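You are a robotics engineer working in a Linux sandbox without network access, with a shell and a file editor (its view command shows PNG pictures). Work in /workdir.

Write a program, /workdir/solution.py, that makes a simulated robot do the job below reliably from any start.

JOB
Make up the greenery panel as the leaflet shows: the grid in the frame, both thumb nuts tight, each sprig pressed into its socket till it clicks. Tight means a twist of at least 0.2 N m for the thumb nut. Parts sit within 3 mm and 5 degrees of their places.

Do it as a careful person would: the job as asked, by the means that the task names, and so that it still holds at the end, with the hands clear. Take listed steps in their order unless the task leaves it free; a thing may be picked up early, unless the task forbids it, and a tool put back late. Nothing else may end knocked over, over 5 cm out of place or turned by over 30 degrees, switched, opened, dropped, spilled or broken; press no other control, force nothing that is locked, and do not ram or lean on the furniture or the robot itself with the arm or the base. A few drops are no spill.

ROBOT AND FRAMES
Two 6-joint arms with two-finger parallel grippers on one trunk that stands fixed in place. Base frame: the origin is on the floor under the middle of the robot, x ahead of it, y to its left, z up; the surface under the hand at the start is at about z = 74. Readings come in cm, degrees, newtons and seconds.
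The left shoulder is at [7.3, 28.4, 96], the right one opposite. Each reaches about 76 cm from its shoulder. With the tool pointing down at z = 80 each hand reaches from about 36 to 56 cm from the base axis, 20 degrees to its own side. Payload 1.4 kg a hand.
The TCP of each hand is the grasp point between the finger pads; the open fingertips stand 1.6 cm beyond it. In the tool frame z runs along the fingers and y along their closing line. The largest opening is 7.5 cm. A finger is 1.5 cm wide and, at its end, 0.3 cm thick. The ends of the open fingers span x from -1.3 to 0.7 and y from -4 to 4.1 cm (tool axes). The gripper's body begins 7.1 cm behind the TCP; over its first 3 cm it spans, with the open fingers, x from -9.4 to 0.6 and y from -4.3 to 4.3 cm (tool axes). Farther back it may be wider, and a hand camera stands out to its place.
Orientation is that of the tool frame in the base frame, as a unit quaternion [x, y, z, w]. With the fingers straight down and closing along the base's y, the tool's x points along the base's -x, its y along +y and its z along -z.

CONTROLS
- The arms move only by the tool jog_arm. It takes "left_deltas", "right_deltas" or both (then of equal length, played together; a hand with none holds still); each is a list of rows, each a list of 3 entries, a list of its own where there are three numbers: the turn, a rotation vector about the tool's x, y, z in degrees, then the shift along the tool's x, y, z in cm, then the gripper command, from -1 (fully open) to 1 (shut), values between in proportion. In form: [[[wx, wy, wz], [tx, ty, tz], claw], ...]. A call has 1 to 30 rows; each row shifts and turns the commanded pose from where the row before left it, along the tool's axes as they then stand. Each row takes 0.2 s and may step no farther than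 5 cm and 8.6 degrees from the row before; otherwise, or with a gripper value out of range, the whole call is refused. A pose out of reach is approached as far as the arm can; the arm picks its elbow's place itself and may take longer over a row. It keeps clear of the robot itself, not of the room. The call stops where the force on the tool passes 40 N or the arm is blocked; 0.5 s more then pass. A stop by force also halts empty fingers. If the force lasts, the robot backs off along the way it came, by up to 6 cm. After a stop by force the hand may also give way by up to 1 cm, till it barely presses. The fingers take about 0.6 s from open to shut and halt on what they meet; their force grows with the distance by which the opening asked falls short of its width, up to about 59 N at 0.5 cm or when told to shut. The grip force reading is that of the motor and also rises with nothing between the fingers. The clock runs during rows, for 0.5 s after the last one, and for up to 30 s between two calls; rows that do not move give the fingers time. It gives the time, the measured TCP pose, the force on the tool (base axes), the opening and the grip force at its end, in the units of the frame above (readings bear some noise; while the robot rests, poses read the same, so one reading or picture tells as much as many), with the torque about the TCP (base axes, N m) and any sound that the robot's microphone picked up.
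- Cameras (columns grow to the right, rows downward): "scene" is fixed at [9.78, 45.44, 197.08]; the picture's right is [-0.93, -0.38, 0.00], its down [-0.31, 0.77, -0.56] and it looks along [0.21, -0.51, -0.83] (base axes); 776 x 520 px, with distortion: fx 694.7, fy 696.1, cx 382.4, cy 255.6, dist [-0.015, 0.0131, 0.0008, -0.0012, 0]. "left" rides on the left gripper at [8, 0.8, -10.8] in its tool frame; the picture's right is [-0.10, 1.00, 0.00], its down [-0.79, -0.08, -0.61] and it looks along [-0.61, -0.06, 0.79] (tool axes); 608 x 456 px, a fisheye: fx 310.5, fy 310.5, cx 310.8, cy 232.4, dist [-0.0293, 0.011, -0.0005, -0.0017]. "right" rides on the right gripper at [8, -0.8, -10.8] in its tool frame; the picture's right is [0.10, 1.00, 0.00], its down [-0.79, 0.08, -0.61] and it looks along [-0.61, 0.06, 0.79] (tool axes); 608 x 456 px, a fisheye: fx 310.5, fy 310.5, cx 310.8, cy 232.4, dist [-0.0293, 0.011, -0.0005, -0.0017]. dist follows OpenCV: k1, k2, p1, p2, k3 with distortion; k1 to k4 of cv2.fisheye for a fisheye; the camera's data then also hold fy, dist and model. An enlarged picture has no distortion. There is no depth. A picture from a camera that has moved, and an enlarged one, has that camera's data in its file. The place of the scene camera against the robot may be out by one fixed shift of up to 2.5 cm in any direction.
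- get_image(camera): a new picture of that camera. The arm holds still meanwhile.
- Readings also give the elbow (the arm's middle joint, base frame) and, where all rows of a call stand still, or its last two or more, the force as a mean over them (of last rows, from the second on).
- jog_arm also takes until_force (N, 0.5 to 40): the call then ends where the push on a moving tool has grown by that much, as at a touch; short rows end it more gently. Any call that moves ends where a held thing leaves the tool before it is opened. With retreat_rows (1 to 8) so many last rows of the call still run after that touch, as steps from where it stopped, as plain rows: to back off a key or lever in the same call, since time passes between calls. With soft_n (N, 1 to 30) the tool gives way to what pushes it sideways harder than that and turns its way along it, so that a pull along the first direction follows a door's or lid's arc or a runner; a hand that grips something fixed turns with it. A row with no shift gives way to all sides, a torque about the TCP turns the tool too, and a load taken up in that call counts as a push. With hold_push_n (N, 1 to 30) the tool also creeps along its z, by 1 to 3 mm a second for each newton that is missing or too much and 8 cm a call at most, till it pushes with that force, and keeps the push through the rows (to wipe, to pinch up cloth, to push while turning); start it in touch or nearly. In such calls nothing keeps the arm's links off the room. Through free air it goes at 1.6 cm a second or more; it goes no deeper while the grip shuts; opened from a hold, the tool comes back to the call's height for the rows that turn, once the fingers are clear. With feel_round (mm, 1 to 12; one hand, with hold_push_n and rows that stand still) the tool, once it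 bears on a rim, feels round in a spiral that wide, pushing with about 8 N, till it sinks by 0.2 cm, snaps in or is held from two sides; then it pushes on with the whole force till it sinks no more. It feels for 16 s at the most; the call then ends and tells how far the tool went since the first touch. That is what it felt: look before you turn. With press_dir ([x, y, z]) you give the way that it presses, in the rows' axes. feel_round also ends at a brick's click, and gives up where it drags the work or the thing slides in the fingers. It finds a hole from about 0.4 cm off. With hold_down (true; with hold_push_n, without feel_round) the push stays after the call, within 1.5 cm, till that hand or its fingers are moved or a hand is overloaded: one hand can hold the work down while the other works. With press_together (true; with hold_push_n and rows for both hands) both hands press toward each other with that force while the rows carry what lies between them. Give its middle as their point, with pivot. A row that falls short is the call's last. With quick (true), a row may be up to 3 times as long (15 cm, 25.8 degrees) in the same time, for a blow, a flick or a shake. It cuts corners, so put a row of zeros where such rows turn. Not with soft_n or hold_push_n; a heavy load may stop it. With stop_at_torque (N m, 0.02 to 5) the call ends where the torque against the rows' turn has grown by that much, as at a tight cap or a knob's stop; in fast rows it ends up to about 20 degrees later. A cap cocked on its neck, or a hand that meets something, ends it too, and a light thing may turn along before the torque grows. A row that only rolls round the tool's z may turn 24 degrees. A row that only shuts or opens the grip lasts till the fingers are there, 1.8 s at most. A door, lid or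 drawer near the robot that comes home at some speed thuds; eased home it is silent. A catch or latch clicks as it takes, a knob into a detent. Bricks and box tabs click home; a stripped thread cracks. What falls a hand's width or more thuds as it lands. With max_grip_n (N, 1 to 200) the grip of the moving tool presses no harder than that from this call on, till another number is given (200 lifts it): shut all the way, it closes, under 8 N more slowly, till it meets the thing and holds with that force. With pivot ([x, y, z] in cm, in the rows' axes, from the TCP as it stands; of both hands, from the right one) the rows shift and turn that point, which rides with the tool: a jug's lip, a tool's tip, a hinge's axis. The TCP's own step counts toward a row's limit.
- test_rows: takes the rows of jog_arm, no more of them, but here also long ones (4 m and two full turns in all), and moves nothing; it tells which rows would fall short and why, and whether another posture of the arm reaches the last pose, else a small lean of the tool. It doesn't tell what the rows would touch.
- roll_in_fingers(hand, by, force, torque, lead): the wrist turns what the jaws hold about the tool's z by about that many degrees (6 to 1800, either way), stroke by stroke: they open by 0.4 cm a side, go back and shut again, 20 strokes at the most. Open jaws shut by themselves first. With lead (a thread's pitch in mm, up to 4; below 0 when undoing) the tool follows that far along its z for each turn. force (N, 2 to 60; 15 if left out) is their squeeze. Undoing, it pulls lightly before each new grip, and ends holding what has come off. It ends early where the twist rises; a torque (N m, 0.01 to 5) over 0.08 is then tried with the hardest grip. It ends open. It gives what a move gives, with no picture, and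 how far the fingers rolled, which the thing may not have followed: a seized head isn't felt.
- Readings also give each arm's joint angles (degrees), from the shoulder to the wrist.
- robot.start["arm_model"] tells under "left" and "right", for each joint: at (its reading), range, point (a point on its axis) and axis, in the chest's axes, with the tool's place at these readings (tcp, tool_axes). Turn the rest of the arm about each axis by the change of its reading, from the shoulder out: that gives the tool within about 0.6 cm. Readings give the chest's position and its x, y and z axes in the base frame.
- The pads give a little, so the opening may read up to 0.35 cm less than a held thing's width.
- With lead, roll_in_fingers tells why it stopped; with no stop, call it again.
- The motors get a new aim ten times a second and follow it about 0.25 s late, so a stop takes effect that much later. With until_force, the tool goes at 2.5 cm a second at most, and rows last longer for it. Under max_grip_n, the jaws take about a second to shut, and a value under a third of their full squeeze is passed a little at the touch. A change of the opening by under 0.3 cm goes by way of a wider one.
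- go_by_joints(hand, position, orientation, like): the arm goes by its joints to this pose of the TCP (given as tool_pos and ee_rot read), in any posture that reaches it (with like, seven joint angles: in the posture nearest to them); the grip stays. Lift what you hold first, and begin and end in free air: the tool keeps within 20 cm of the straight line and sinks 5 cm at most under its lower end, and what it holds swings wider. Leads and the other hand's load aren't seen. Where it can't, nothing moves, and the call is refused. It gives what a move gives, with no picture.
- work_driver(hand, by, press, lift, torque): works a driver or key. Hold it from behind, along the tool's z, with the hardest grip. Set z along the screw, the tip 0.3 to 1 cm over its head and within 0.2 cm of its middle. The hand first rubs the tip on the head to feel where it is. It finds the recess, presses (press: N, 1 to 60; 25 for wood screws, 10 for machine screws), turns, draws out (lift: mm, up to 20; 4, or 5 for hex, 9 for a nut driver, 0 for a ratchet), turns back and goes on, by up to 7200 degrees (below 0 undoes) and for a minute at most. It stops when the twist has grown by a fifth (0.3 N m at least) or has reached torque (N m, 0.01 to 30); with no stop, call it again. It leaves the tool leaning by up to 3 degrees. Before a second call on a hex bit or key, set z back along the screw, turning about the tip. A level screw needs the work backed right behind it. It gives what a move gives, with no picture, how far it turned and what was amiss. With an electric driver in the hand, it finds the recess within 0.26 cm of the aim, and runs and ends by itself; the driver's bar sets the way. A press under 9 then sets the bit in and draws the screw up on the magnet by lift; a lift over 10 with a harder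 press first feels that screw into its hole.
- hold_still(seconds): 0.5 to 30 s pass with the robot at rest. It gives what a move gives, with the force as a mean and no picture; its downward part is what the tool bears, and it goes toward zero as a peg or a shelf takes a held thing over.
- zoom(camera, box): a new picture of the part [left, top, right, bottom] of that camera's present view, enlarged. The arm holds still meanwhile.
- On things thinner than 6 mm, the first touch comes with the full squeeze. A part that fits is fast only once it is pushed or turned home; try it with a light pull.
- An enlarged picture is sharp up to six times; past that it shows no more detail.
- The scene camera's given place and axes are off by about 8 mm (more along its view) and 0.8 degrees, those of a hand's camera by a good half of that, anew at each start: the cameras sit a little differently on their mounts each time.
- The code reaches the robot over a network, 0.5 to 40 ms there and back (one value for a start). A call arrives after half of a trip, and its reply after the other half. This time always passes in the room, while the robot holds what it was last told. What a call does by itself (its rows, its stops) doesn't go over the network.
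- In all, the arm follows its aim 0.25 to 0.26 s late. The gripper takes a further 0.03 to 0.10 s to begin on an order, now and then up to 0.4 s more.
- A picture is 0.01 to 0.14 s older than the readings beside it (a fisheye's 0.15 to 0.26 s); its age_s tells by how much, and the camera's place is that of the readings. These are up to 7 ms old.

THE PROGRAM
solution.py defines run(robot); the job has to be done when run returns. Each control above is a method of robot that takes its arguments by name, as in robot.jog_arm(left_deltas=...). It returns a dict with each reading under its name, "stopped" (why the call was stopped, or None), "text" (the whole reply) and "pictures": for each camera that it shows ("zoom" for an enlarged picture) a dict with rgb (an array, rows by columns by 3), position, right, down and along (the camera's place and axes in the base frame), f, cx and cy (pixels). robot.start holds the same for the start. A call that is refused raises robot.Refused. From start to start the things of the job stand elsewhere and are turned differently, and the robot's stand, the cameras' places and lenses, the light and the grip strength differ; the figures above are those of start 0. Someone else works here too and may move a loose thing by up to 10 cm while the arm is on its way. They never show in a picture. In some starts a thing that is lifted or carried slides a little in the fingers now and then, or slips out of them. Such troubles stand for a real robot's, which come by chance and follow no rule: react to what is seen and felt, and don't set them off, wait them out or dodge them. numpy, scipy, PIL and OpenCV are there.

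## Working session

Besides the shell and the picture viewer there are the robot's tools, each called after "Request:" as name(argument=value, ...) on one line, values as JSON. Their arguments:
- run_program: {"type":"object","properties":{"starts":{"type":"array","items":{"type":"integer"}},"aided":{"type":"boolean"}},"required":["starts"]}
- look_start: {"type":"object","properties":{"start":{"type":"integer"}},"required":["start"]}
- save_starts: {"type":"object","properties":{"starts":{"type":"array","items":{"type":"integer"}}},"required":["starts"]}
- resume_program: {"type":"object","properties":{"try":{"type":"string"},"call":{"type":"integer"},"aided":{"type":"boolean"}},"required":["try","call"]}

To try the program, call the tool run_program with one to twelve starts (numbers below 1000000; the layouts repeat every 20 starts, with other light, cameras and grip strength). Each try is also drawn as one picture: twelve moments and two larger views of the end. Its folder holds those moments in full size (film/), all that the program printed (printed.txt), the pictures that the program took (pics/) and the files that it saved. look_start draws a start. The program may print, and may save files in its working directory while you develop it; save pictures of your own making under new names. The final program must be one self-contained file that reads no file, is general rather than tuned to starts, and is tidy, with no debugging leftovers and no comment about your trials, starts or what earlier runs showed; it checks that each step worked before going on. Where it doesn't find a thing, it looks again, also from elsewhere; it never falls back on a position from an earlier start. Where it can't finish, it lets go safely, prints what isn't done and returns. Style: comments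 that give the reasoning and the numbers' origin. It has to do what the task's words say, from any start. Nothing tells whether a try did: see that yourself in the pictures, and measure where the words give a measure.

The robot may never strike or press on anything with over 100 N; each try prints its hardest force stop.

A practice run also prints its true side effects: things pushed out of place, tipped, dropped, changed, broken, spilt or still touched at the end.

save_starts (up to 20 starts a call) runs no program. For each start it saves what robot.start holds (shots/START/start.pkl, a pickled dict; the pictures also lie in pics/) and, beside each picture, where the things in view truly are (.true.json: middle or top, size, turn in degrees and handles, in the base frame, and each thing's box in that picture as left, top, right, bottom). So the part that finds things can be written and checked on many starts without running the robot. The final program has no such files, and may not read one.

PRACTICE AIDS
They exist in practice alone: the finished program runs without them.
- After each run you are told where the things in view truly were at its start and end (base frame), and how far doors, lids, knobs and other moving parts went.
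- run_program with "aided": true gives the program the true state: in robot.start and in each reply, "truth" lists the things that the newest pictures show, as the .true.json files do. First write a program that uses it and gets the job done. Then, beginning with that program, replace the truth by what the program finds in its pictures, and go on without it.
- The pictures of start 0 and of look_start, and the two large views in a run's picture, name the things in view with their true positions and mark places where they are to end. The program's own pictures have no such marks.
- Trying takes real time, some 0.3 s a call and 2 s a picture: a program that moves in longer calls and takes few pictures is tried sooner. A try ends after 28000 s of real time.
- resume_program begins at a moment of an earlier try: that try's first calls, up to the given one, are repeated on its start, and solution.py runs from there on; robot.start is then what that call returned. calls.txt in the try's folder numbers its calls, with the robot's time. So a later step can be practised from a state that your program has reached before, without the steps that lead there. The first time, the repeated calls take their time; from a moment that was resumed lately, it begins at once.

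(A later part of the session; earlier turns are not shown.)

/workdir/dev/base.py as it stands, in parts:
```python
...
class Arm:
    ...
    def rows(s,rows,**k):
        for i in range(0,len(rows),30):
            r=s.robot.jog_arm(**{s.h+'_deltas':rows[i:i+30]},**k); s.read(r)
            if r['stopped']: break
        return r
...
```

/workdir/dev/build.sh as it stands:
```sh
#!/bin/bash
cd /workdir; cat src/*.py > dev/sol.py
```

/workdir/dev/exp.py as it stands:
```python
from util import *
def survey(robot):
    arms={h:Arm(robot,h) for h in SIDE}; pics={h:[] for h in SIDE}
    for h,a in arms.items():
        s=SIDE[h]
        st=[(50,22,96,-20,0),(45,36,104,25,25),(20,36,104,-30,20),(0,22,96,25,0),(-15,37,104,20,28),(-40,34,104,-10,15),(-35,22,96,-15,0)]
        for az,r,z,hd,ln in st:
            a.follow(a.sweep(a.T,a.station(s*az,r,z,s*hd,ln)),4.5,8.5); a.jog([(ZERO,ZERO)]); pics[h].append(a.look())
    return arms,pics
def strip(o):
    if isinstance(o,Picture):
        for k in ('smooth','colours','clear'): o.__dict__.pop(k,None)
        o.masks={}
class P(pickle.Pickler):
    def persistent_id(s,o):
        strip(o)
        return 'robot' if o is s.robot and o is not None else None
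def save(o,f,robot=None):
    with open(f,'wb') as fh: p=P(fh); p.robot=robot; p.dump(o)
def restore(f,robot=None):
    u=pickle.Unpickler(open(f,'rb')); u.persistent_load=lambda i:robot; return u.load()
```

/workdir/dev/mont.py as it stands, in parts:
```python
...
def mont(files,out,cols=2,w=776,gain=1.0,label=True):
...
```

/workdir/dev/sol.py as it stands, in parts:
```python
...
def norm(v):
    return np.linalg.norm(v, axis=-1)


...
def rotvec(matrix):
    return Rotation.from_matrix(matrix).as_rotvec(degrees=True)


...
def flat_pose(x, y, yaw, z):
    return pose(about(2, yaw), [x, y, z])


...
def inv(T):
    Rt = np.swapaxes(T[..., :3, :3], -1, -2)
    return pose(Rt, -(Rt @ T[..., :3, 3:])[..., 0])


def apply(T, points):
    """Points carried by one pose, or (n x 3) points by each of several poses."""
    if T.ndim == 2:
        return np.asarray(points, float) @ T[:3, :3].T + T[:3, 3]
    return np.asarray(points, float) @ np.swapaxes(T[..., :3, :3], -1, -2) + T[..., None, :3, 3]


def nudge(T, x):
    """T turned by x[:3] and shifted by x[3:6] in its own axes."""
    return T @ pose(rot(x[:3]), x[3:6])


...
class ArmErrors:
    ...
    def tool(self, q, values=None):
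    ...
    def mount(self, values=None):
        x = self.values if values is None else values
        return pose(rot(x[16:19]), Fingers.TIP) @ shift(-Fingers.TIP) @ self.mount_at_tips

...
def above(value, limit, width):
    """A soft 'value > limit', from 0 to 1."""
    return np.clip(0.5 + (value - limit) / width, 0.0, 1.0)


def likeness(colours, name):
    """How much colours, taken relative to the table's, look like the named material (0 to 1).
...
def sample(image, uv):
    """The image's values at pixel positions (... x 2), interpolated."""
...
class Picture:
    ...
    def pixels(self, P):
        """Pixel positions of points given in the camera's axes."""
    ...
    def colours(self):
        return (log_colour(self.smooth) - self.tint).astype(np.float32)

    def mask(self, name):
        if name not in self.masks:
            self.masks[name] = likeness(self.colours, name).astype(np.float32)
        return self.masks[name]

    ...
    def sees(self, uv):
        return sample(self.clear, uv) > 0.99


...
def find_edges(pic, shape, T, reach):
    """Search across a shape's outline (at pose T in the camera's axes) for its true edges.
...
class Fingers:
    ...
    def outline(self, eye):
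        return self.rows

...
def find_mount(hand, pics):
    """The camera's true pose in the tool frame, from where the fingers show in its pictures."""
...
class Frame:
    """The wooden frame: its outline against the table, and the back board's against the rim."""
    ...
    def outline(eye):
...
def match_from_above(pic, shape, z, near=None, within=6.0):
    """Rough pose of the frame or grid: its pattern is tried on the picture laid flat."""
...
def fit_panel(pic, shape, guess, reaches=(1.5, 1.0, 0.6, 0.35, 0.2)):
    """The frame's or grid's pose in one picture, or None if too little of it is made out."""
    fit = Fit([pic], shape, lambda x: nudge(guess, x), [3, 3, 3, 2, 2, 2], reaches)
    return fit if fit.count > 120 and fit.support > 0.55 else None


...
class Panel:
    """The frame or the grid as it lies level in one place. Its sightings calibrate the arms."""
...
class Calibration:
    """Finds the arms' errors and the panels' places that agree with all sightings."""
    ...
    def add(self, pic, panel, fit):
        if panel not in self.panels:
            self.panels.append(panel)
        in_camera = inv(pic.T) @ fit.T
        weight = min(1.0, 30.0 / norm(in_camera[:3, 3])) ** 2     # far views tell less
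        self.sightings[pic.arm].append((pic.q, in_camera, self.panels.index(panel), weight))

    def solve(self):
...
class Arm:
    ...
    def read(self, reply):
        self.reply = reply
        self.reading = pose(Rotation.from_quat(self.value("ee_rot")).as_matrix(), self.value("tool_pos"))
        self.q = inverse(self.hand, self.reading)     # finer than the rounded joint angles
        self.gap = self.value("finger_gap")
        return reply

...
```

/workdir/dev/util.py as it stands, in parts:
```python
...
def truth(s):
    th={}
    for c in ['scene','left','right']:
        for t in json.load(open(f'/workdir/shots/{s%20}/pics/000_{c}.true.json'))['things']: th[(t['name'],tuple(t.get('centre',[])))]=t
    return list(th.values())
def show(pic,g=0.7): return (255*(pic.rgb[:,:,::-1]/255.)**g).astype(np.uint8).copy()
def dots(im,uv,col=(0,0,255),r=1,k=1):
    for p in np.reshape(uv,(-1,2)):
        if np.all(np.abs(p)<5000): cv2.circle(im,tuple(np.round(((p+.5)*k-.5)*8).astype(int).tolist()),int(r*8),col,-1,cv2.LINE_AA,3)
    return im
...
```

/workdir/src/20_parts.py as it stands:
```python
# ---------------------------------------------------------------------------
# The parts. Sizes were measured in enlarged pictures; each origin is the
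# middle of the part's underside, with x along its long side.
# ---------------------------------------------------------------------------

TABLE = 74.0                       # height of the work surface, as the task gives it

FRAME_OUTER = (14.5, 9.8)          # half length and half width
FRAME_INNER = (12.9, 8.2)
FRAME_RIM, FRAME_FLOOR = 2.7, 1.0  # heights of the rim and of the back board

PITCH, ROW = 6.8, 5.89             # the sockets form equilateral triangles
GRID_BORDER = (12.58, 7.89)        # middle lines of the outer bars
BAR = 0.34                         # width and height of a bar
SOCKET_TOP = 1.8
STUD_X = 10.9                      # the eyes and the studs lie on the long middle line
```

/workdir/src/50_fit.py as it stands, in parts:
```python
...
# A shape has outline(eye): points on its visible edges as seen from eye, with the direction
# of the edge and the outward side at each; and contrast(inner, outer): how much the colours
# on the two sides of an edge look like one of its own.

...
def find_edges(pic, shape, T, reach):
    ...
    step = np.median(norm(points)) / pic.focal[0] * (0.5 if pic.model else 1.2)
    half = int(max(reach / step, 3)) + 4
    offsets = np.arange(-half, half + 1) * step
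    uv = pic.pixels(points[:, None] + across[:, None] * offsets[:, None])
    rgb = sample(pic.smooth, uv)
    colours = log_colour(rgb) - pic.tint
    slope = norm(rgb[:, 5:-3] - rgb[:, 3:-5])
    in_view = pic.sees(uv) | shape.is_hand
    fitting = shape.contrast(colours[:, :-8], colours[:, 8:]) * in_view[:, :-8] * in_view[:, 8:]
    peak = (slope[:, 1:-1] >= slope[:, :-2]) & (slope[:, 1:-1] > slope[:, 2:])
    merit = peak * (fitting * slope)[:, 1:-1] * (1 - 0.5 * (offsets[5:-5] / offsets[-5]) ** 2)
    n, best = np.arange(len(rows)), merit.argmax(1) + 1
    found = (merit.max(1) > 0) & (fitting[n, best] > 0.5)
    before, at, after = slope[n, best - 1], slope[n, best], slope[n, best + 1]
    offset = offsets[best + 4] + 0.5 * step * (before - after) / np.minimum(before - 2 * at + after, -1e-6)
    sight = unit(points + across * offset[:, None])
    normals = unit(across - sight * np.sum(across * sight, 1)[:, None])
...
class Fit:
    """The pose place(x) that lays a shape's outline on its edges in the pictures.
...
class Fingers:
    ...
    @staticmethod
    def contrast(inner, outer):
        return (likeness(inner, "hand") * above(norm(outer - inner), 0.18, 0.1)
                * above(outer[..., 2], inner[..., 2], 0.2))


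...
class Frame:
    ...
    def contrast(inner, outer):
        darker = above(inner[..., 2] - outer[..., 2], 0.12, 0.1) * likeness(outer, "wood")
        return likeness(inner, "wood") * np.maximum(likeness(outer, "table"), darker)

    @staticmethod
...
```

View /workdir/view/a.png

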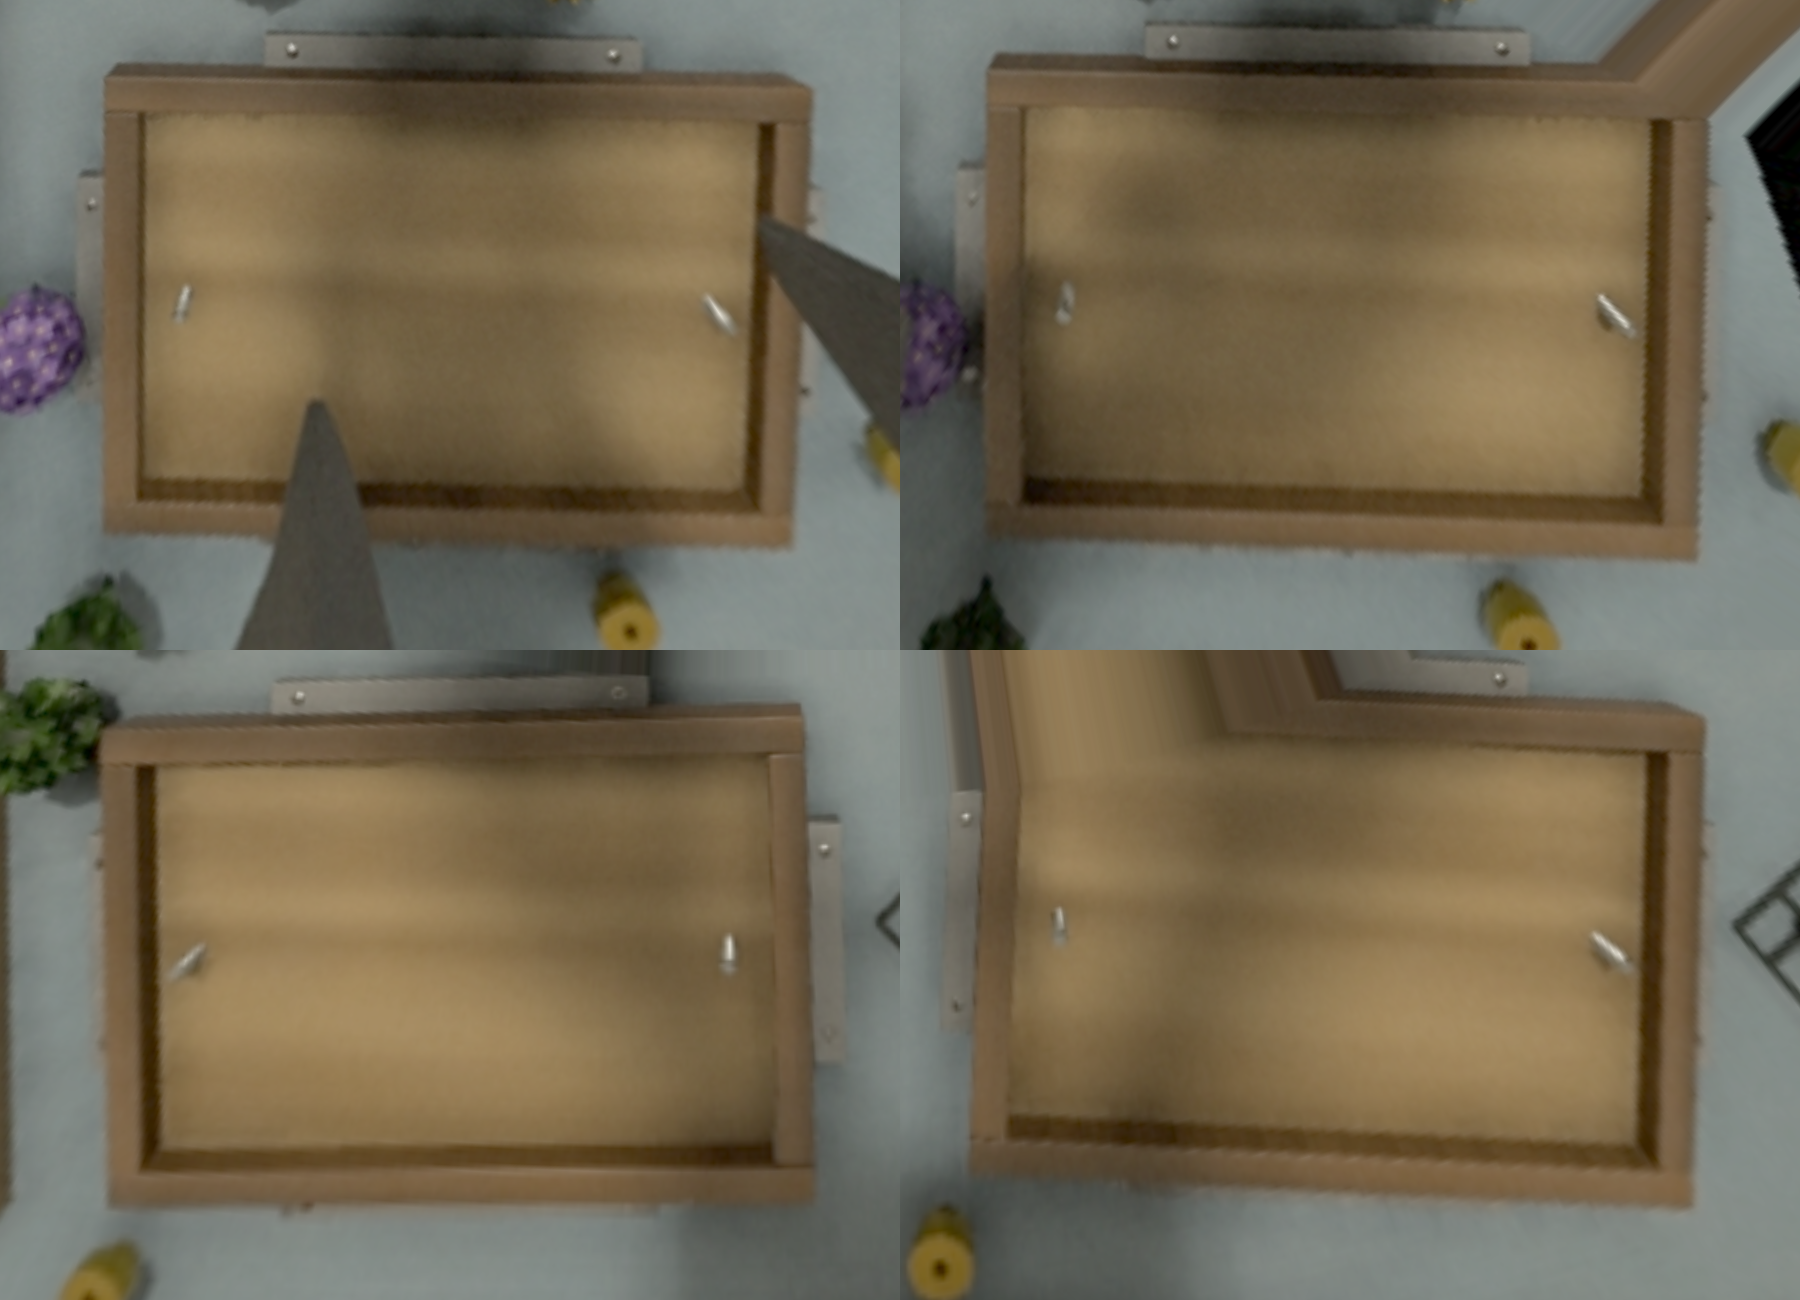

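```bash
cd /workdir; cat > dev/t2.py <<'E'
from exp import *
def setd(d):
    sol.FRAME_OUTER=(14.5,d[0]); sol.FRAME_INNER=(d[1],d[2]); sol.FRAME_RIM=d[3]; sol.FRAME_FLOOR=d[4]
d=np.array([9.8,13.1,8.4,1.8,0.6]); setd(d)
V=[]
for s in (0,8,11,19):
    arms,pics=restore(f'/workdir/runs/006_start{s}/survey.pkl')
    for h,a in arms.items():
        a.errors.mount_at_tips=find_mount(h,pics[h])
        for i,p in enumerate(pics[h]):
            g=match_from_above(p,Frame,TABLE)
            f=Fit([p],Frame,lambda x:nudge(g,x),[3,3,3,2,2,2],(1.5,1.0,.6,.35,.2))
            if f.count>70: print(s,h,i,f.T[:3,3],rotvec(f.T[:3,:3]@g[:3,:3].T),f.count,round(f.support,2))
            if f.count>120 and f.support>.6: V.append([p,inv(p.T)@f.T])
for it in range(3):
    D=[]
    for p,T in V:
        P,N,_=find_edges(p,Frame,T,0.3)
        # encode dependence on dims
        J=np.zeros((len(P),3,5))
        J[:,1,0]=np.sign(P[:,1])*np.isclose(abs(P[:,1]),d[0]); J[:,0,1]=np.sign(P[:,0])*np.isclose(abs(P[:,0]),d[1]); J[:,1,2]=np.sign(P[:,1])*np.isclose(abs(P[:,1]),d[2])
        J[:,2,3]=np.isclose(P[:,2],d[3]); J[:,2,4]=np.isclose(P[:,2],d[4]); D.append((P,N,J))
    f=lambda x:np.concatenate([(apply(nudge(v[1],x[5+6*k:11+6*k]),P+J@x[:5])*N).sum(1) for k,(v,(P,N,J)) in enumerate(zip(V,D))])
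    r=least_squares(f,np.zeros(5+6*len(V)),loss='cauchy',f_scale=.04); d=d+r.x[:5]; setd(d)
    for k,v in enumerate(V): v[1]=nudge(v[1],r.x[5+6*k:11+6*k])
    print(len(V),d,np.median(abs(r.fun)))
ims=[]
for p,T in V[::2][:12]:
  for sx in (1,-1):
    c=p.pixels(apply(T,[sx*10.9,0,1.6]))
    if not p.sees(c): continue
    im=cv2.resize(show(p),None,fx=6,fy=6,interpolation=cv2.INTER_CUBIC)
    dots(im,p.pixels(apply(T,[[sx*10.9,0,d[4]],[sx*10.9,0,2.7]])),k=6,r=2)
    dots(im,p.pixels(apply(T,Frame.outline(inv(T)[:3,3])[:,0])),k=6)
    ims.append(cv2.getRectSubPix(im,(300,300),tuple((c*6).tolist())))
mont(ims[:18],'/workdir/view/a.png',6,300)
E
cd dev; python3 t2.py
```

```text
0 left 1 [ 41.1  -30.89  75.02] [-1.62 -3.99 -2.87] 113 0.4
0 right 0 [ 38.98 -28.59  73.78] [-0.88  2.54 -0.69] 137 0.57
0 right 2 [ 37.82 -29.    74.69] [ 3.45 -0.28  1.45] 80 0.43
0 right 3 [ 38.24 -27.66  73.69] [ 0.61  2.96 -0.68] 127 0.47
0 right 4 [ 37.45 -27.41  74.67] [-3.28 -0.19 -2.15] 79 0.45
0 right 6 [ 38.36 -26.12  74.56] [ 1.05  2.39 -0.84] 137 0.47
8 left 1 [ 48.61 -15.4   73.77] [-0.71  3.07  0.52] 145 0.53
8 left 2 [ 48.04 -15.89  73.19] [-0.75  4.49  0.38] 141 0.58
8 left 4 [ 49.   -18.2   72.53] [0.38 1.91 2.13] 109 0.54
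8 right 0 [ 48.11 -16.4   74.56] [-1.73  3.05 -0.8 ] 96 0.41
8 right 2 [ 50.03 -18.58  74.34] [-1.88  0.56  0.  ] 138 0.45
8 right 3 [ 48.96 -17.17  74.32] [-2.91 -0.55 -0.66] 131 0.75
8 right 4 [ 49.14 -19.05  73.04] [-1.97  0.38 -3.63] 176 0.68
8 right 6 [ 45.98 -17.73  74.66] [-1.87  3.18 -2.72] 148 0.9
11 left 1 [ 48.21 -25.86  73.85] [-1.46  3.55  0.77] 166 0.61
11 left 2 [ 47.92 -26.08  73.58] [-1.33  4.35  0.37] 137 0.66
11 left 4 [ 48.16 -27.79  74.23] [-2.28  2.96 -0.01] 115 0.69
11 right 0 [ 47.51 -26.62  74.98] [ 0.28  2.18 -0.06] 133 0.67
11 right 2 [ 49.74 -27.42  74.11] [-0.1   1.16  0.36] 104 0.34
11 right 3 [ 48.28 -28.03  74.81] [ 2.17 -4.8   1.95] 131 0.5
11 right 4 [ 50.43 -27.83  74.35] [ 1.4   0.12 -1.47] 125 0.46
11 right 5 [ 51.02 -28.45  73.71] [-1.2   0.74  0.68] 87 0.5
11 right 6 [ 49.86 -28.27  74.53] [-0.37 -0.75  1.28] 180 0.63
19 left 0 [40.64 14.14 73.46] [-2.    1.61  0.88] 101 0.47
19 left 1 [56.15 -7.99 75.72] [-2.32  1.23 -1.54] 75 0.24
19 left 2 [42.15 13.3  72.7 ] [-2.02 -0.2   0.66] 89 0.4
19 left 3 [41.81 14.37 73.48] [-3.6  -1.49  0.5 ] 119 0.51
19 left 4 [42.53 13.01 73.39] [-1.81 -1.95  4.57] 101 0.5
19 left 6 [41.96 15.87 73.78] [-5.2  -2.99 -0.75] 92 0.44
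19 right 0 [39.7  12.95 73.83] [2.01 0.17 2.14] 95 0.61
19 right 1 [39.92 14.25 73.73] [-0.24  2.53  1.32] 186 0.6
19 right 2 [39.13 13.64 76.59] [-2.58  4.91  1.24] 145 0.79
19 right 3 [40.85 11.68 75.39] [0.13 4.22 7.01] 105 0.73
19 right 4 [53.73  4.96 73.78] [1.38 0.07 1.31] 74 0.3
9 [ 9.78 13.01  8.2   1.86  0.74] 0.01649940787585047
9 [ 9.77 13.    8.18  1.85  0.74] 0.015963841533578105
9 [ 9.77 13.    8.18  1.85  0.75] 0.016301218241377313
```

View /workdir/view/a.png

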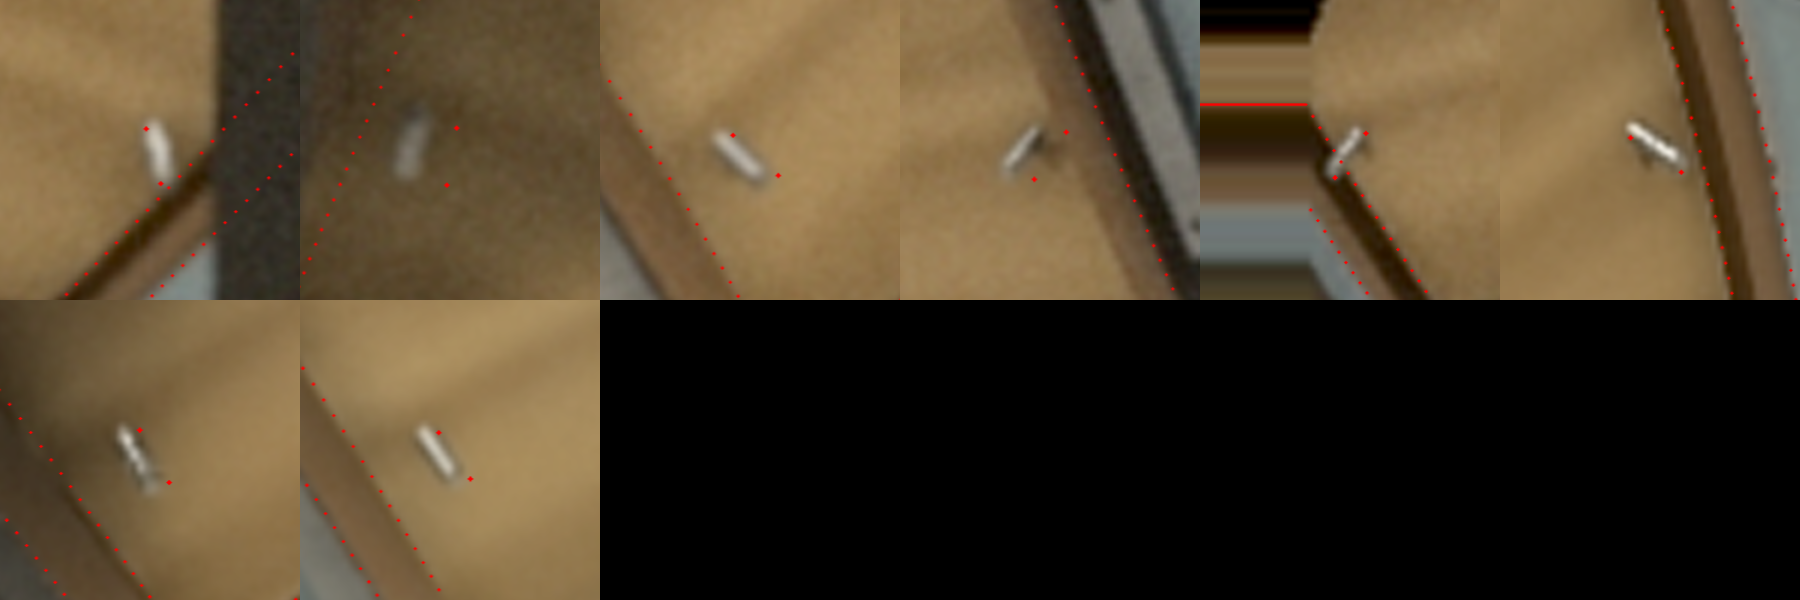

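```bash
cd /workdir; cat > dev/t2.py <<'E'
from exp import *
def setd(d):
    sol.FRAME_OUTER=(14.5,d[0]); sol.FRAME_INNER=(d[1],d[2]); sol.FRAME_RIM=d[3]; sol.FRAME_FLOOR=d[4]
d=np.array([9.78,13.0,8.28,1.8,0.6]); setd(d)
ims=[]
for s,h,i in ((0,'right',3),(0,'right',6),(11,'right',2),(8,'right',2)):
    arms,pics=restore(f'/workdir/runs/006_start{s}/survey.pkl')
    a=arms[h]; a.errors.mount_at_tips=find_mount(h,pics[h]); p=pics[h][i]
    g=match_from_above(p,Frame,TABLE)
    f=Fit([p],Frame,lambda x:nudge(g,x),[3,3,3,2,2,2],(1.5,1.0,.6,.35,.2))
    im=show(p); T=inv(p.T)@f.T
    dots(im,p.pixels(apply(T,Frame.outline(inv(T)[:3,3])[:,0])),r=.7)
    P,N,_=find_edges(p,Frame,T,0.3); dots(im,p.pixels(apply(T,P)),(0,255,0),r=.9)
    m=(np.dstack([p.mask('table'),p.mask('yellow'),p.mask('wood')])*255).astype(np.uint8)
    ims+=[im[:260],m[:260]]
    print(p.tint,[sample(p.colours,p.pixels(apply(T,q))) for q in ([0,0,.6],[8,5,.6],[-13.8,0,1.8],[5,-8.28,1.2],[10,9.78,1],[-10,-12,0])])
mont(ims,'/workdir/view/a.png',2,912)
E
cd dev; python3 t2.py
```

```text
[-0.11 -0.04  4.47] [array([ 0.38, -0.55, -0.49], dtype=float32), array([ 0.38, -0.53, -0.15], dtype=float32), array([ 0.43, -0.46, -0.51], dtype=float32), array([ 0.59, -0.75, -1.76], dtype=float32), array([ 0.36, -0.3 , -0.75], dtype=float32), array([ 0.01,  0.01, -0.01], dtype=float32)]
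[-0.11 -0.04  4.47] [array([ 0.38, -0.56, -0.53], dtype=float32), array([ 0.38, -0.53, -0.12], dtype=float32), array([ 0.4 , -0.42, -0.98], dtype=float32), array([ 0.53, -0.83, -1.01], dtype=float32), array([ 0.36, -0.32, -0.76], dtype=float32), array([ 0.03, -0.01, -0.33], dtype=float32)]
[-0.09 -0.06  4.57] [array([ 0.4 , -0.56, -0.25], dtype=float32), array([ 0.38, -0.55, -0.57], dtype=float32), array([ 0.43, -0.49, -0.59], dtype=float32), array([ 0.54, -0.9 , -1.15], dtype=float32), array([ 0.38, -0.35, -0.85], dtype=float32), array([ 0.01,  0.01, -0.07], dtype=float32)]
[-0.08 -0.06  4.63] [array([ 0.39, -0.55, -0.28], dtype=float32), array([ 0.37, -0.53, -0.13], dtype=float32), array([ 0.41, -0.47, -0.69], dtype=float32), array([ 0.52, -0.87, -1.22], dtype=float32), array([ 0.35, -0.31, -0.63], dtype=float32), array([-0.  ,  0.  , -0.18], dtype=float32)]
```

View /workdir/view/a.png

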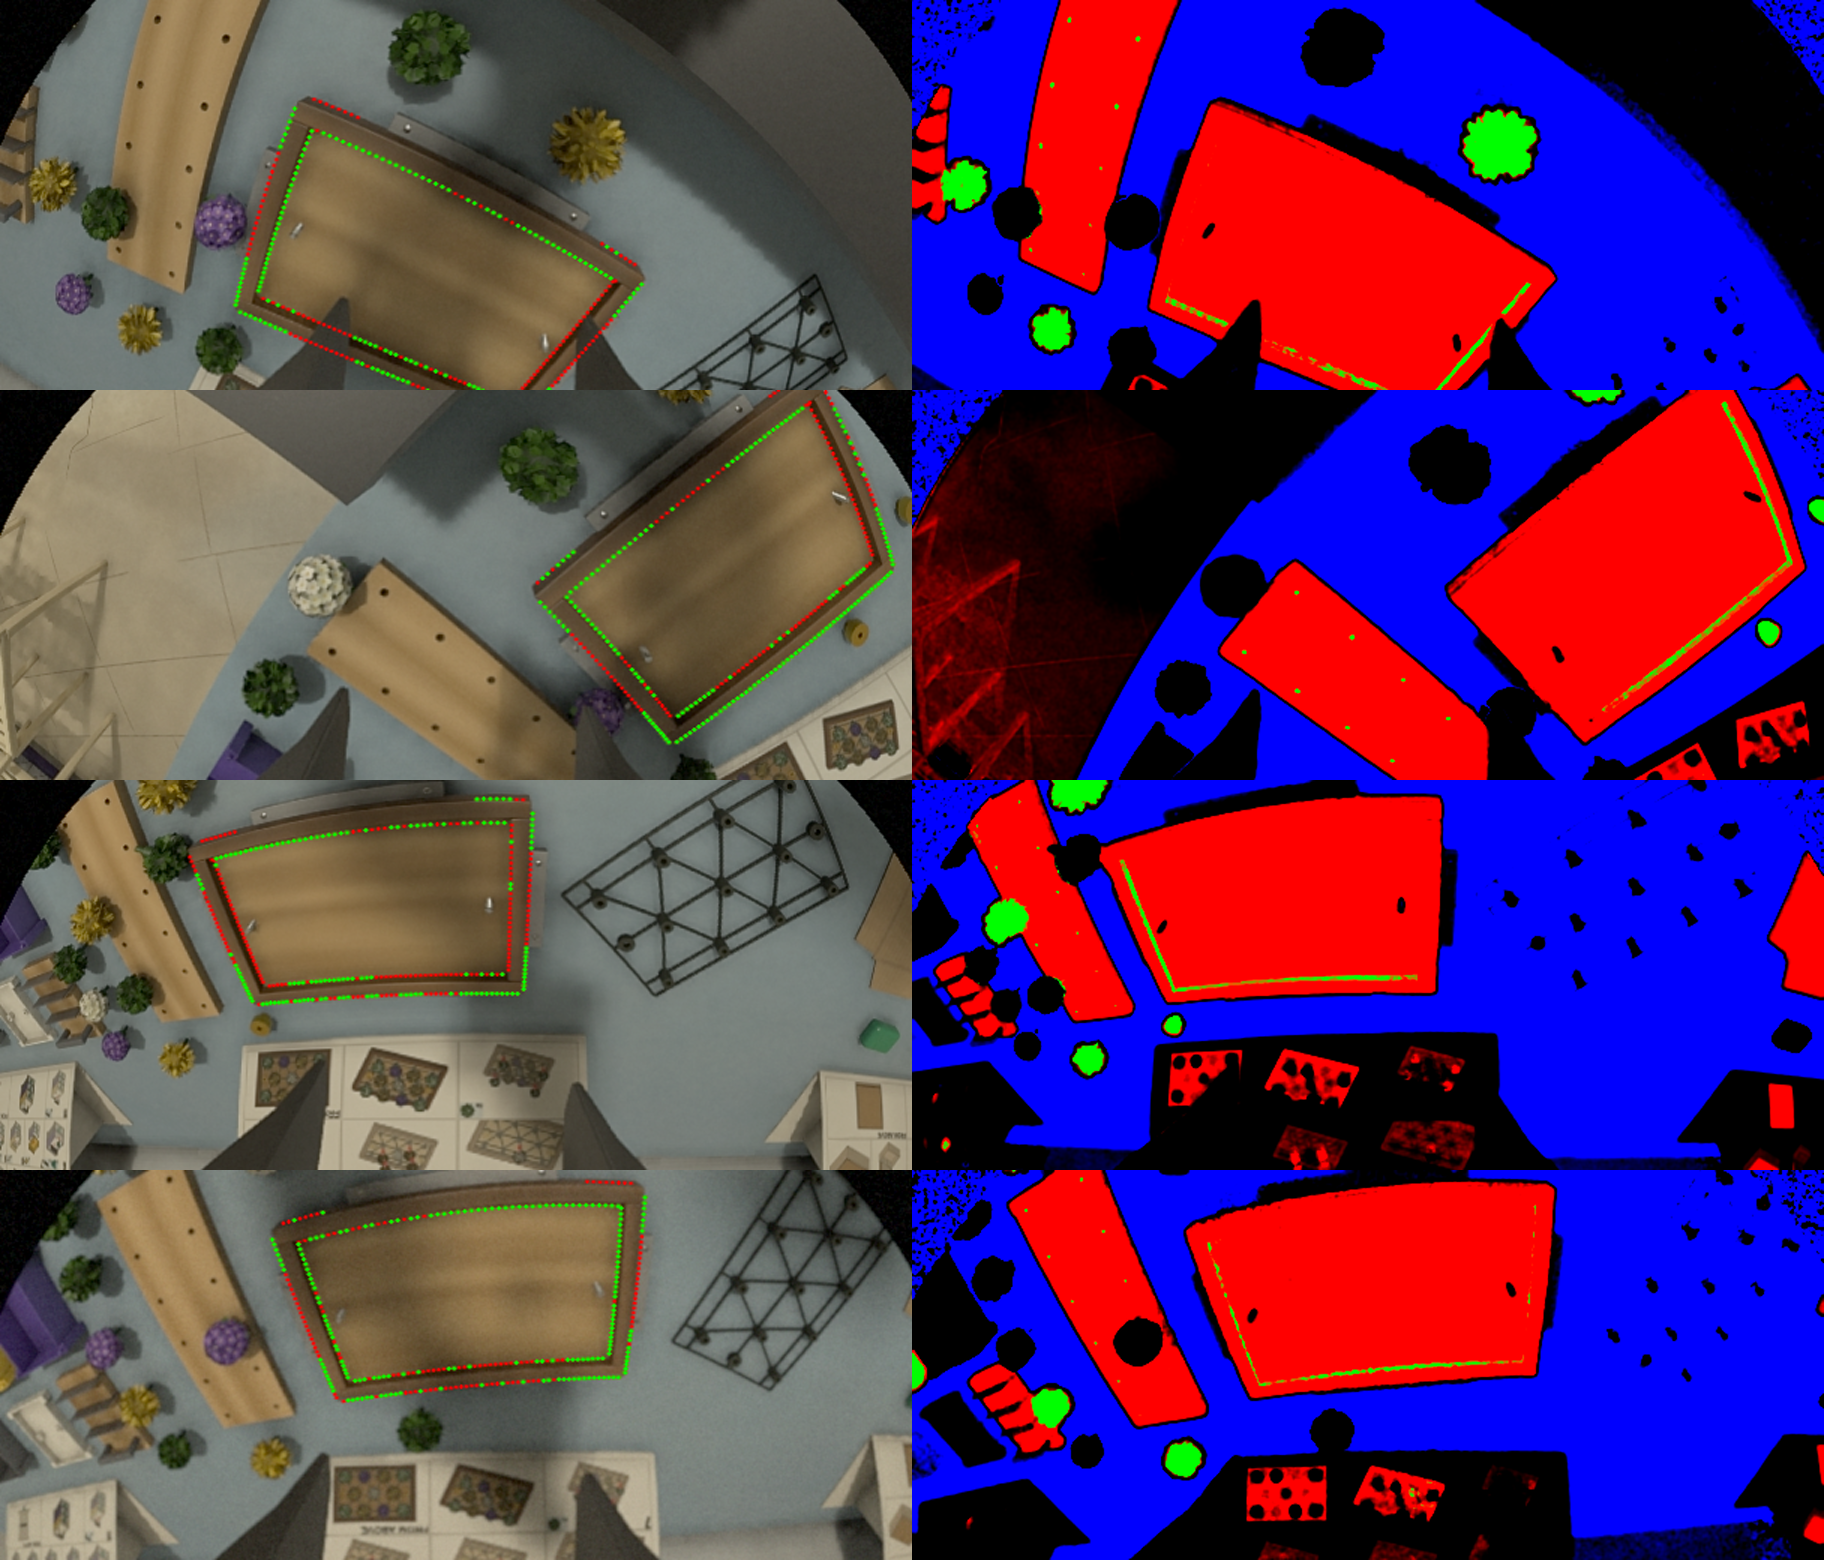

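```bash
cd /workdir; python3 - <<'E'
import re
s=open('src/50_fit.py').read()
s=s.replace('''and contrast(inner, outer): how much the colours
# on the two sides of an edge look like one of its own.''','''and contrast(points, inner, outer): how much the
# colours on the two sides of an edge look like its own at those points.''')
s=s.replace("shape.contrast(colours[:, :-8], colours[:, 8:])","shape.contrast(rows[:, 0], colours[:, :-8], colours[:, 8:])")
s=s.replace("def contrast(inner, outer):","def contrast(points, inner, outer):")
s=s.replace('''        darker = above(inner[..., 2] - outer[..., 2], 0.12, 0.1) * likeness(outer, "wood")
        return likeness(inner, "wood") * np.maximum(likeness(outer, "table"), darker)
''','''        outside = np.any(np.abs(points[:, :2]) > np.add(FRAME_INNER, 0.5), 1)[:, None]
        brown = above(outer[..., 0], 0.26, 0.1)
        darker = above(inner[..., 2] - outer[..., 2], 0.1, 0.1)
        return above(inner[..., 0], 0.26, 0.1) * np.where(outside, 1 - brown, brown * darker)
''')
open('src/50_fit.py','w').write(s)
s=open('src/20_parts.py').read()
s=s.replace("(14.5, 9.8) ","(14.5, 9.78)").replace("(12.9, 8.2)","(13.0, 8.28)").replace("2.7, 1.0","1.8, 0.6").replace("10.9","11.3")
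open('src/20_parts.py','w').write(s)
E
dev/build.sh; cat > dev/t2.py <<'E'
from exp import *
def setd(d):
    sol.FRAME_OUTER=(14.5,d[0]); sol.FRAME_INNER=(d[1],d[2]); sol.FRAME_RIM=d[3]; sol.FRAME_FLOOR=d[4]
d=np.array([9.78,13.0,8.28,1.8,0.6]); setd(d)
V=[]
for s in (0,8,11,19):
    arms,pics=restore(f'/workdir/runs/006_start{s}/survey.pkl')
    for h,a in arms.items():
        a.errors.mount_at_tips=find_mount(h,pics[h])
        for i,p in enumerate(pics[h]):
            g=match_from_above(p,Frame,TABLE)
            f=Fit([p],Frame,lambda x:nudge(g,x),[3,3,3,2,2,2],(1.5,1.0,.6,.35,.2))
            if f.count>70: print(s,h,i,f.count,round(f.support,2),end=' | ')
            if f.count>170 and f.support>.7: V.append([p,inv(p.T)@f.T])
for it in range(3):
    D=[]
    for p,T in V:
        P,N,_=find_edges(p,Frame,T,0.3)
        J=np.zeros((len(P),3,5))
        J[:,1,0]=np.sign(P[:,1])*np.isclose(abs(P[:,1]),d[0]); J[:,0,1]=np.sign(P[:,0])*np.isclose(abs(P[:,0]),d[1]); J[:,1,2]=np.sign(P[:,1])*np.isclose(abs(P[:,1]),d[2])
        J[:,2,3]=np.isclose(P[:,2],d[3]); J[:,2,4]=np.isclose(P[:,2],d[4]); D.append((P,N,J))
    f=lambda x:np.concatenate([(apply(nudge(v[1],x[5+6*k:11+6*k]),P+J@x[:5])*N).sum(1) for k,(v,(P,N,J)) in enumerate(zip(V,D))])
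    r=least_squares(f,np.zeros(5+6*len(V)),loss='cauchy',f_scale=.04,max_nfev=8); d=d+r.x[:5]; setd(d)
    for k,v in enumerate(V): v[1]=nudge(v[1],r.x[5+6*k:11+6*k])
    print(len(V),d,np.median(abs(r.fun)))
ims=[]
for p,T in V[:12]:
  for sx in (1,-1):
    c=p.pixels(apply(T,[sx*11.3,0,1.6]))
    if not p.sees(c): continue
    im=cv2.resize(show(p),None,fx=8,fy=8,interpolation=cv2.INTER_CUBIC)
    dots(im,p.pixels(apply(T,[[sx*11.3,0,d[4]],[sx*11.3,0,2.7]])),k=8,r=2)
    dots(im,p.pixels(apply(T,Frame.outline(inv(T)[:3,3])[:,0])),k=8)
    ims.append(cv2.getRectSubPix(im,(250,250),tuple((c*8).tolist())))
mont(ims[:21],'/workdir/view/a.png',7,250)
E
cd dev; python3 t2.py
```

```text
0 left 1 125 0.44 | 0 right 0 207 0.87 | 0 right 2 182 0.9 | 0 right 3 228 0.84 | 0 right 4 170 0.96 | 0 right 6 242 0.82 | 8 left 1 162 0.59 | 8 left 2 172 0.7 | 8 left 4 145 0.74 | 8 right 0 154 0.68 | 8 right 2 248 0.81 | 8 right 3 154 0.88 | 8 right 4 233 0.9 | 8 right 5 74 0.38 | 8 right 6 157 0.93 | 11 left 1 184 0.67 | 11 left 2 164 0.79 | 11 left 4 132 0.78 | 11 right 0 177 0.87 | 11 right 2 221 0.72 | 11 right 3 155 0.59 | 11 right 4 223 0.82 | 11 right 5 120 0.73 | 11 right 6 230 0.83 | 19 left 0 142 0.66 | 19 left 1 82 0.27 | 19 left 2 181 0.81 | 19 left 3 195 0.82 | 19 left 4 134 0.66 | 19 left 6 140 0.68 | 19 right 0 114 0.75 | 19 right 1 247 0.8 | 19 right 2 153 0.82 | 19 right 3 128 0.86 | 19 right 4 83 0.4 | 14 [ 9.76 12.98  8.2   1.92  0.78] 0.020215272118250027
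14 [ 9.76 12.98  8.2   1.91  0.78] 0.01928169361503773
14 [ 9.76 12.98  8.19  1.91  0.78] 0.01976607403339342
```

View /workdir/view/a.png

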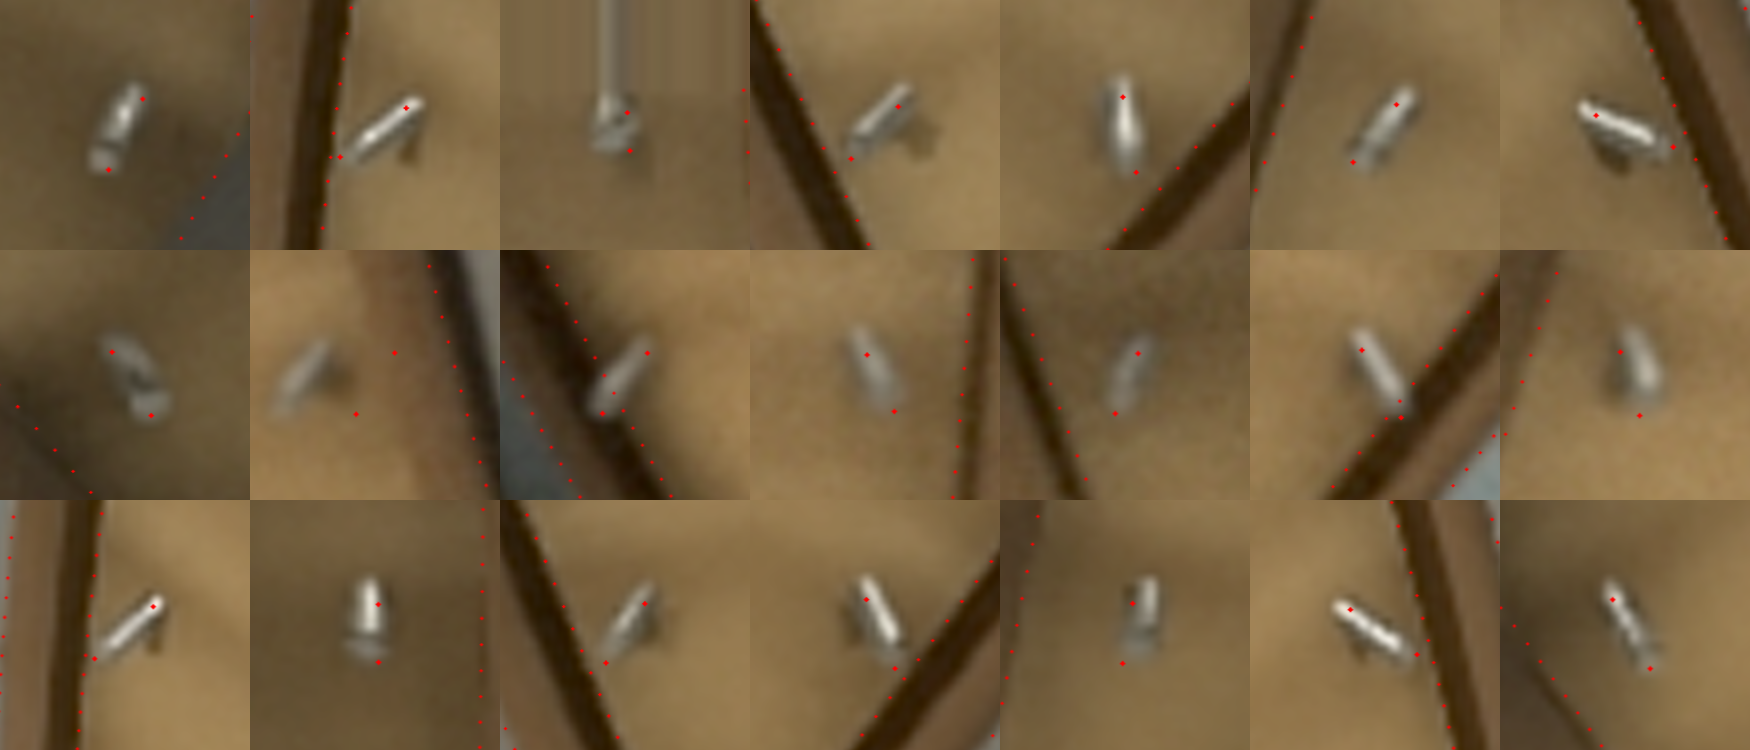

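```bash
cd /workdir; sed -i 's/(14.5, 9.78)/(14.5, 9.77)/; s/(13.0, 8.28)/(12.98, 8.22)/; s/= 1.8, 0.6/= 1.95, 0.8/' src/20_parts.py; dev/build.sh; cat > dev/t2.py <<'E'
from exp import *
def calibrate(arms,pics):
    allp=pics['left']+pics['right']
    for h,a in arms.items(): a.errors.mount_at_tips=find_mount(h,pics[h])
    cal=Calibration(arms.values()); panels=[]
    for shape in (Grid,Frame):
        fits=[(p,fit_panel(p,shape,match_from_above(p,shape,TABLE))) for p in allp]
        fits=[(p,f) for p,f in fits if f]
        best=max(fits,key=lambda e:e[1].count*e[1].support)[1]
        panel=Panel(shape,best.T,TABLE); panels.append(panel)
        for p,f in fits:
            if f.T[:3,0]@panel.T[:3,0]<0: f.T=f.T@flat_pose(0,0,180,0)
            if norm(f.T[:3,3]-panel.T[:3,3])<6 and f.support>.65: cal.add(p,panel,f)
    for it in range(2):
        t=time.time(); cal.solve(); print([len(v) for v in cal.sightings.values()],[p.place for p in panels],round(time.time()-t,1))
        cal=Calibration(arms.values())
        for panel in panels:
            for p in allp:
                f=fit_panel(p,panel.shape,panel.T,(.8,.5,.3,.2))
                if f: cal.add(p,panel,f)
    cal.solve(); print([len(v) for v in cal.sightings.values()],[p.place for p in panels])
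    return cal,panels
if __name__=='__main__':
  for s in (0,8,11,19):
    arms,pics=restore(f'/workdir/runs/006_start{s}/survey.pkl')
    print(s,[(t['name'][:3],t['centre'],t['yaw']) for t in truth(s) if 'frame' in t['name'] or 'grid' in t['name']])
    cal,panels=calibrate(arms,pics)
    for a,S in cal.sightings.items():
        print(a.hand,a.errors.values)
        for q,C,i,w in S:
            off=inv(cal.panels[i].T)@a.errors.tool(q)@a.errors.mount()@C
            if s in(8,19): print('   ',i,round(w,2),rotvec(off[:3,:3]),off[:3,3])
    save((arms,pics,cal,panels),f'/workdir/runs/006_start{s}/cal.pkl')
E
cd dev; python3 t2.py
```

```text
0 [('lat', [33.5, 7.9, 74.9], 166.0)]
[5, 8] [array([ 32.88,   8.29, 167.66]), array([ 39.4 , -27.4 ,  91.24])] 0.2
[7, 9] [array([ 32.92,   8.27, 167.63]), array([ 39.38, -27.41,  91.21])] 0.1
[7, 9] [array([ 32.92,   8.26, 167.63]), array([ 39.38, -27.41,  91.22])]
left [-1.1   0.82 -0.1   3.58 -0.63  1.7   0.16  0.03  0.57 -0.01  0.11 -0.84  0.1   0.54  0.06 -0.1  -0.01  0.06 -0.01  0.  ]
right [ 1.14  0.01 -0.5  -1.38  0.61  1.41 -0.17 -0.11  0.41 -0.23 -0.09 -0.27  0.1  -0.53 -0.06 -0.39  0.04  0.07  0.   -0.  ]
8 [('lat', [47.7, 14.0, 74.9], 156.0), ('wal', [49.2, -18.0, 75.3], -90.0)]
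[7, 7] [array([ 48.06,  13.71, 155.36]), array([ 49.33, -17.84,  88.97])] 0.1
[8, 8] [array([ 48.07,  13.77, 155.31]), array([ 49.38, -18.19,  89.18])] 0.1
[8, 8] [array([ 47.99,  13.85, 155.38]), array([ 49.36, -18.27,  89.35])]
left [ 0.24  0.37 -0.34 -1.89 -0.58 -0.13 -0.06  0.02  0.51  0.02  0.09 -0.44 -0.02 -0.23  0.26  0.05  0.07  0.09  0.    0.  ]
    0 0.41 [ 0.12 -0.37  0.04] [ 0.09  0.05 -0.  ]
    0 0.52 [ 0.21 -0.22 -0.02] [ 0.14 -0.01 -0.02]
    0 0.43 [ 0.03 -0.07 -0.  ] [-0.01 -0.15  0.12]
    0 0.38 [-0.17  0.18 -0.02] [-0.18 -0.08 -0.03]
    0 0.37 [-0.37 -0.21  0.04] [-0.09  0.22 -0.09]
    1 0.32 [-0.5   0.36 -0.06] [ 0.05 -0.06  0.36]
    1 0.3 [ 0.03  0.27 -0.2 ] [-0.15 -0.02 -0.36]
    1 0.17 [ 0.1   0.24 -0.26] [-0.32 -0.24 -0.21]
right [-0.71  0.43 -0.18  0.65 -1.35  2.57  0.19  0.06  0.03 -0.16 -0.02 -0.49 -0.06  0.23 -0.26  0.02 -0.06  0.08  0.01 -0.  ]
    0 0.28 [ 0.18 -0.04 -0.19] [ 0.13 -0.   -0.07]
    0 0.35 [-0.29 -0.28 -0.01] [-0.06 -0.06  0.16]
    0 0.35 [-0.03 -0.23  0.11] [-0.13  0.12 -0.06]
    1 0.4 [-0.01  0.15  0.09] [0.06 0.37 0.14]
    1 0.51 [ 0.77  0.18 -0.15] [-0.1   0.06  0.09]
    1 0.43 [-1.19  0.59 -0.23] [ 0.19 -0.17 -0.23]
    1 0.43 [ 0.65 -0.4   0.39] [-0.05 -0.1   0.1 ]
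    1 0.39 [-0.91  0.22  0.16] [ 0.1  -0.07 -0.26]
11 [('lat', [45.6, 4.1, 74.9], 134.0), ('wal', [49.2, -28.0, 75.3], -90.0)]
[8, 10] [array([ 45.82,   3.56, 133.78]), array([ 49.  , -28.37,  89.24])] 0.1
[9, 11] [array([ 45.81,   3.52, 133.71]), array([ 49.03, -28.54,  89.3 ])] 0.1
[9, 10] [array([ 45.8 ,   3.52, 133.74]), array([ 49.05, -28.52,  89.33])]
left [ 0.72  0.59 -0.32 -1.84  0.18  0.14  0.1   0.02  0.39 -0.12  0.23 -0.99 -0.06 -0.24 -0.08  0.05  0.06  0.21  0.    0.  ]
right [-0.28  0.13 -0.2   1.04  0.76 -0.4  -0.16  0.02  0.66 -0.22 -0.02 -0.29 -0.03  0.24  0.08 -0.35 -0.02  0.18 -0.   -0.  ]
19 [('lat', [22.1, 48.7, 74.9], 40.0), ('wal', [40.4, 15.0, 75.3], -45.0)]
[4, 3] [array([21.7 , 48.91, 39.76]), array([ 40.37,  15.02, 135.06])] 0.1
[8, 4] [array([21.68, 48.93, 39.9 ]), array([ 40.6 ,  14.67, 135.06])] 0.1
[8, 4] [array([21.68, 48.95, 39.91]), array([ 40.6 ,  14.69, 135.04])]
left [ 0.55  0.39 -0.14  1.06  1.31 -1.25 -0.15 -0.1   0.53 -0.13 -0.58 -0.74 -0.05 -0.02  0.08 -0.22 -0.03  0.21 -0.01  0.  ]
    0 0.7 [ 0.06 -0.15  0.08] [-0.    0.07 -0.02]
    0 0.61 [-0.07 -0.01  0.13] [0.   0.08 0.18]
    0 0.74 [-0.21  0.15 -0.18] [ 0.   -0.13  0.15]
    1 0.49 [0.34 0.15 0.07] [-0.08  0.12  0.04]
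    1 0.56 [0.45 0.68 0.2 ] [-0.18 -0.26 -0.46]
    1 0.5 [0.42 0.13 0.14] [0.86 0.06 0.53]
    1 0.41 [-0.01  1.17  0.31] [-0.19  0.22 -0.44]
    1 0.41 [ 0.44  1.58 -0.49] [-0.09 -0.13 -0.44]
right [ 0.47 -0.01  0.05 -1.29  0.44 -1.39  0.1   0.06  0.13 -0.02 -0.11 -0.39  0.04  0.02 -0.08 -0.08 -0.01 -0.08 -0.   -0.  ]
    1 0.31 [ 0.05 -0.28  0.11] [ 0.    0.03 -0.03]
    1 0.37 [-0.07 -0.14 -0.25] [ 0.03 -0.08  0.06]
    1 0.36 [ 0.4  -0.07 -0.05] [0.01 0.06 0.04]
    1 0.23 [ 0.31 -0.07 -0.3 ] [-0.08 -0.01 -0.14]
```

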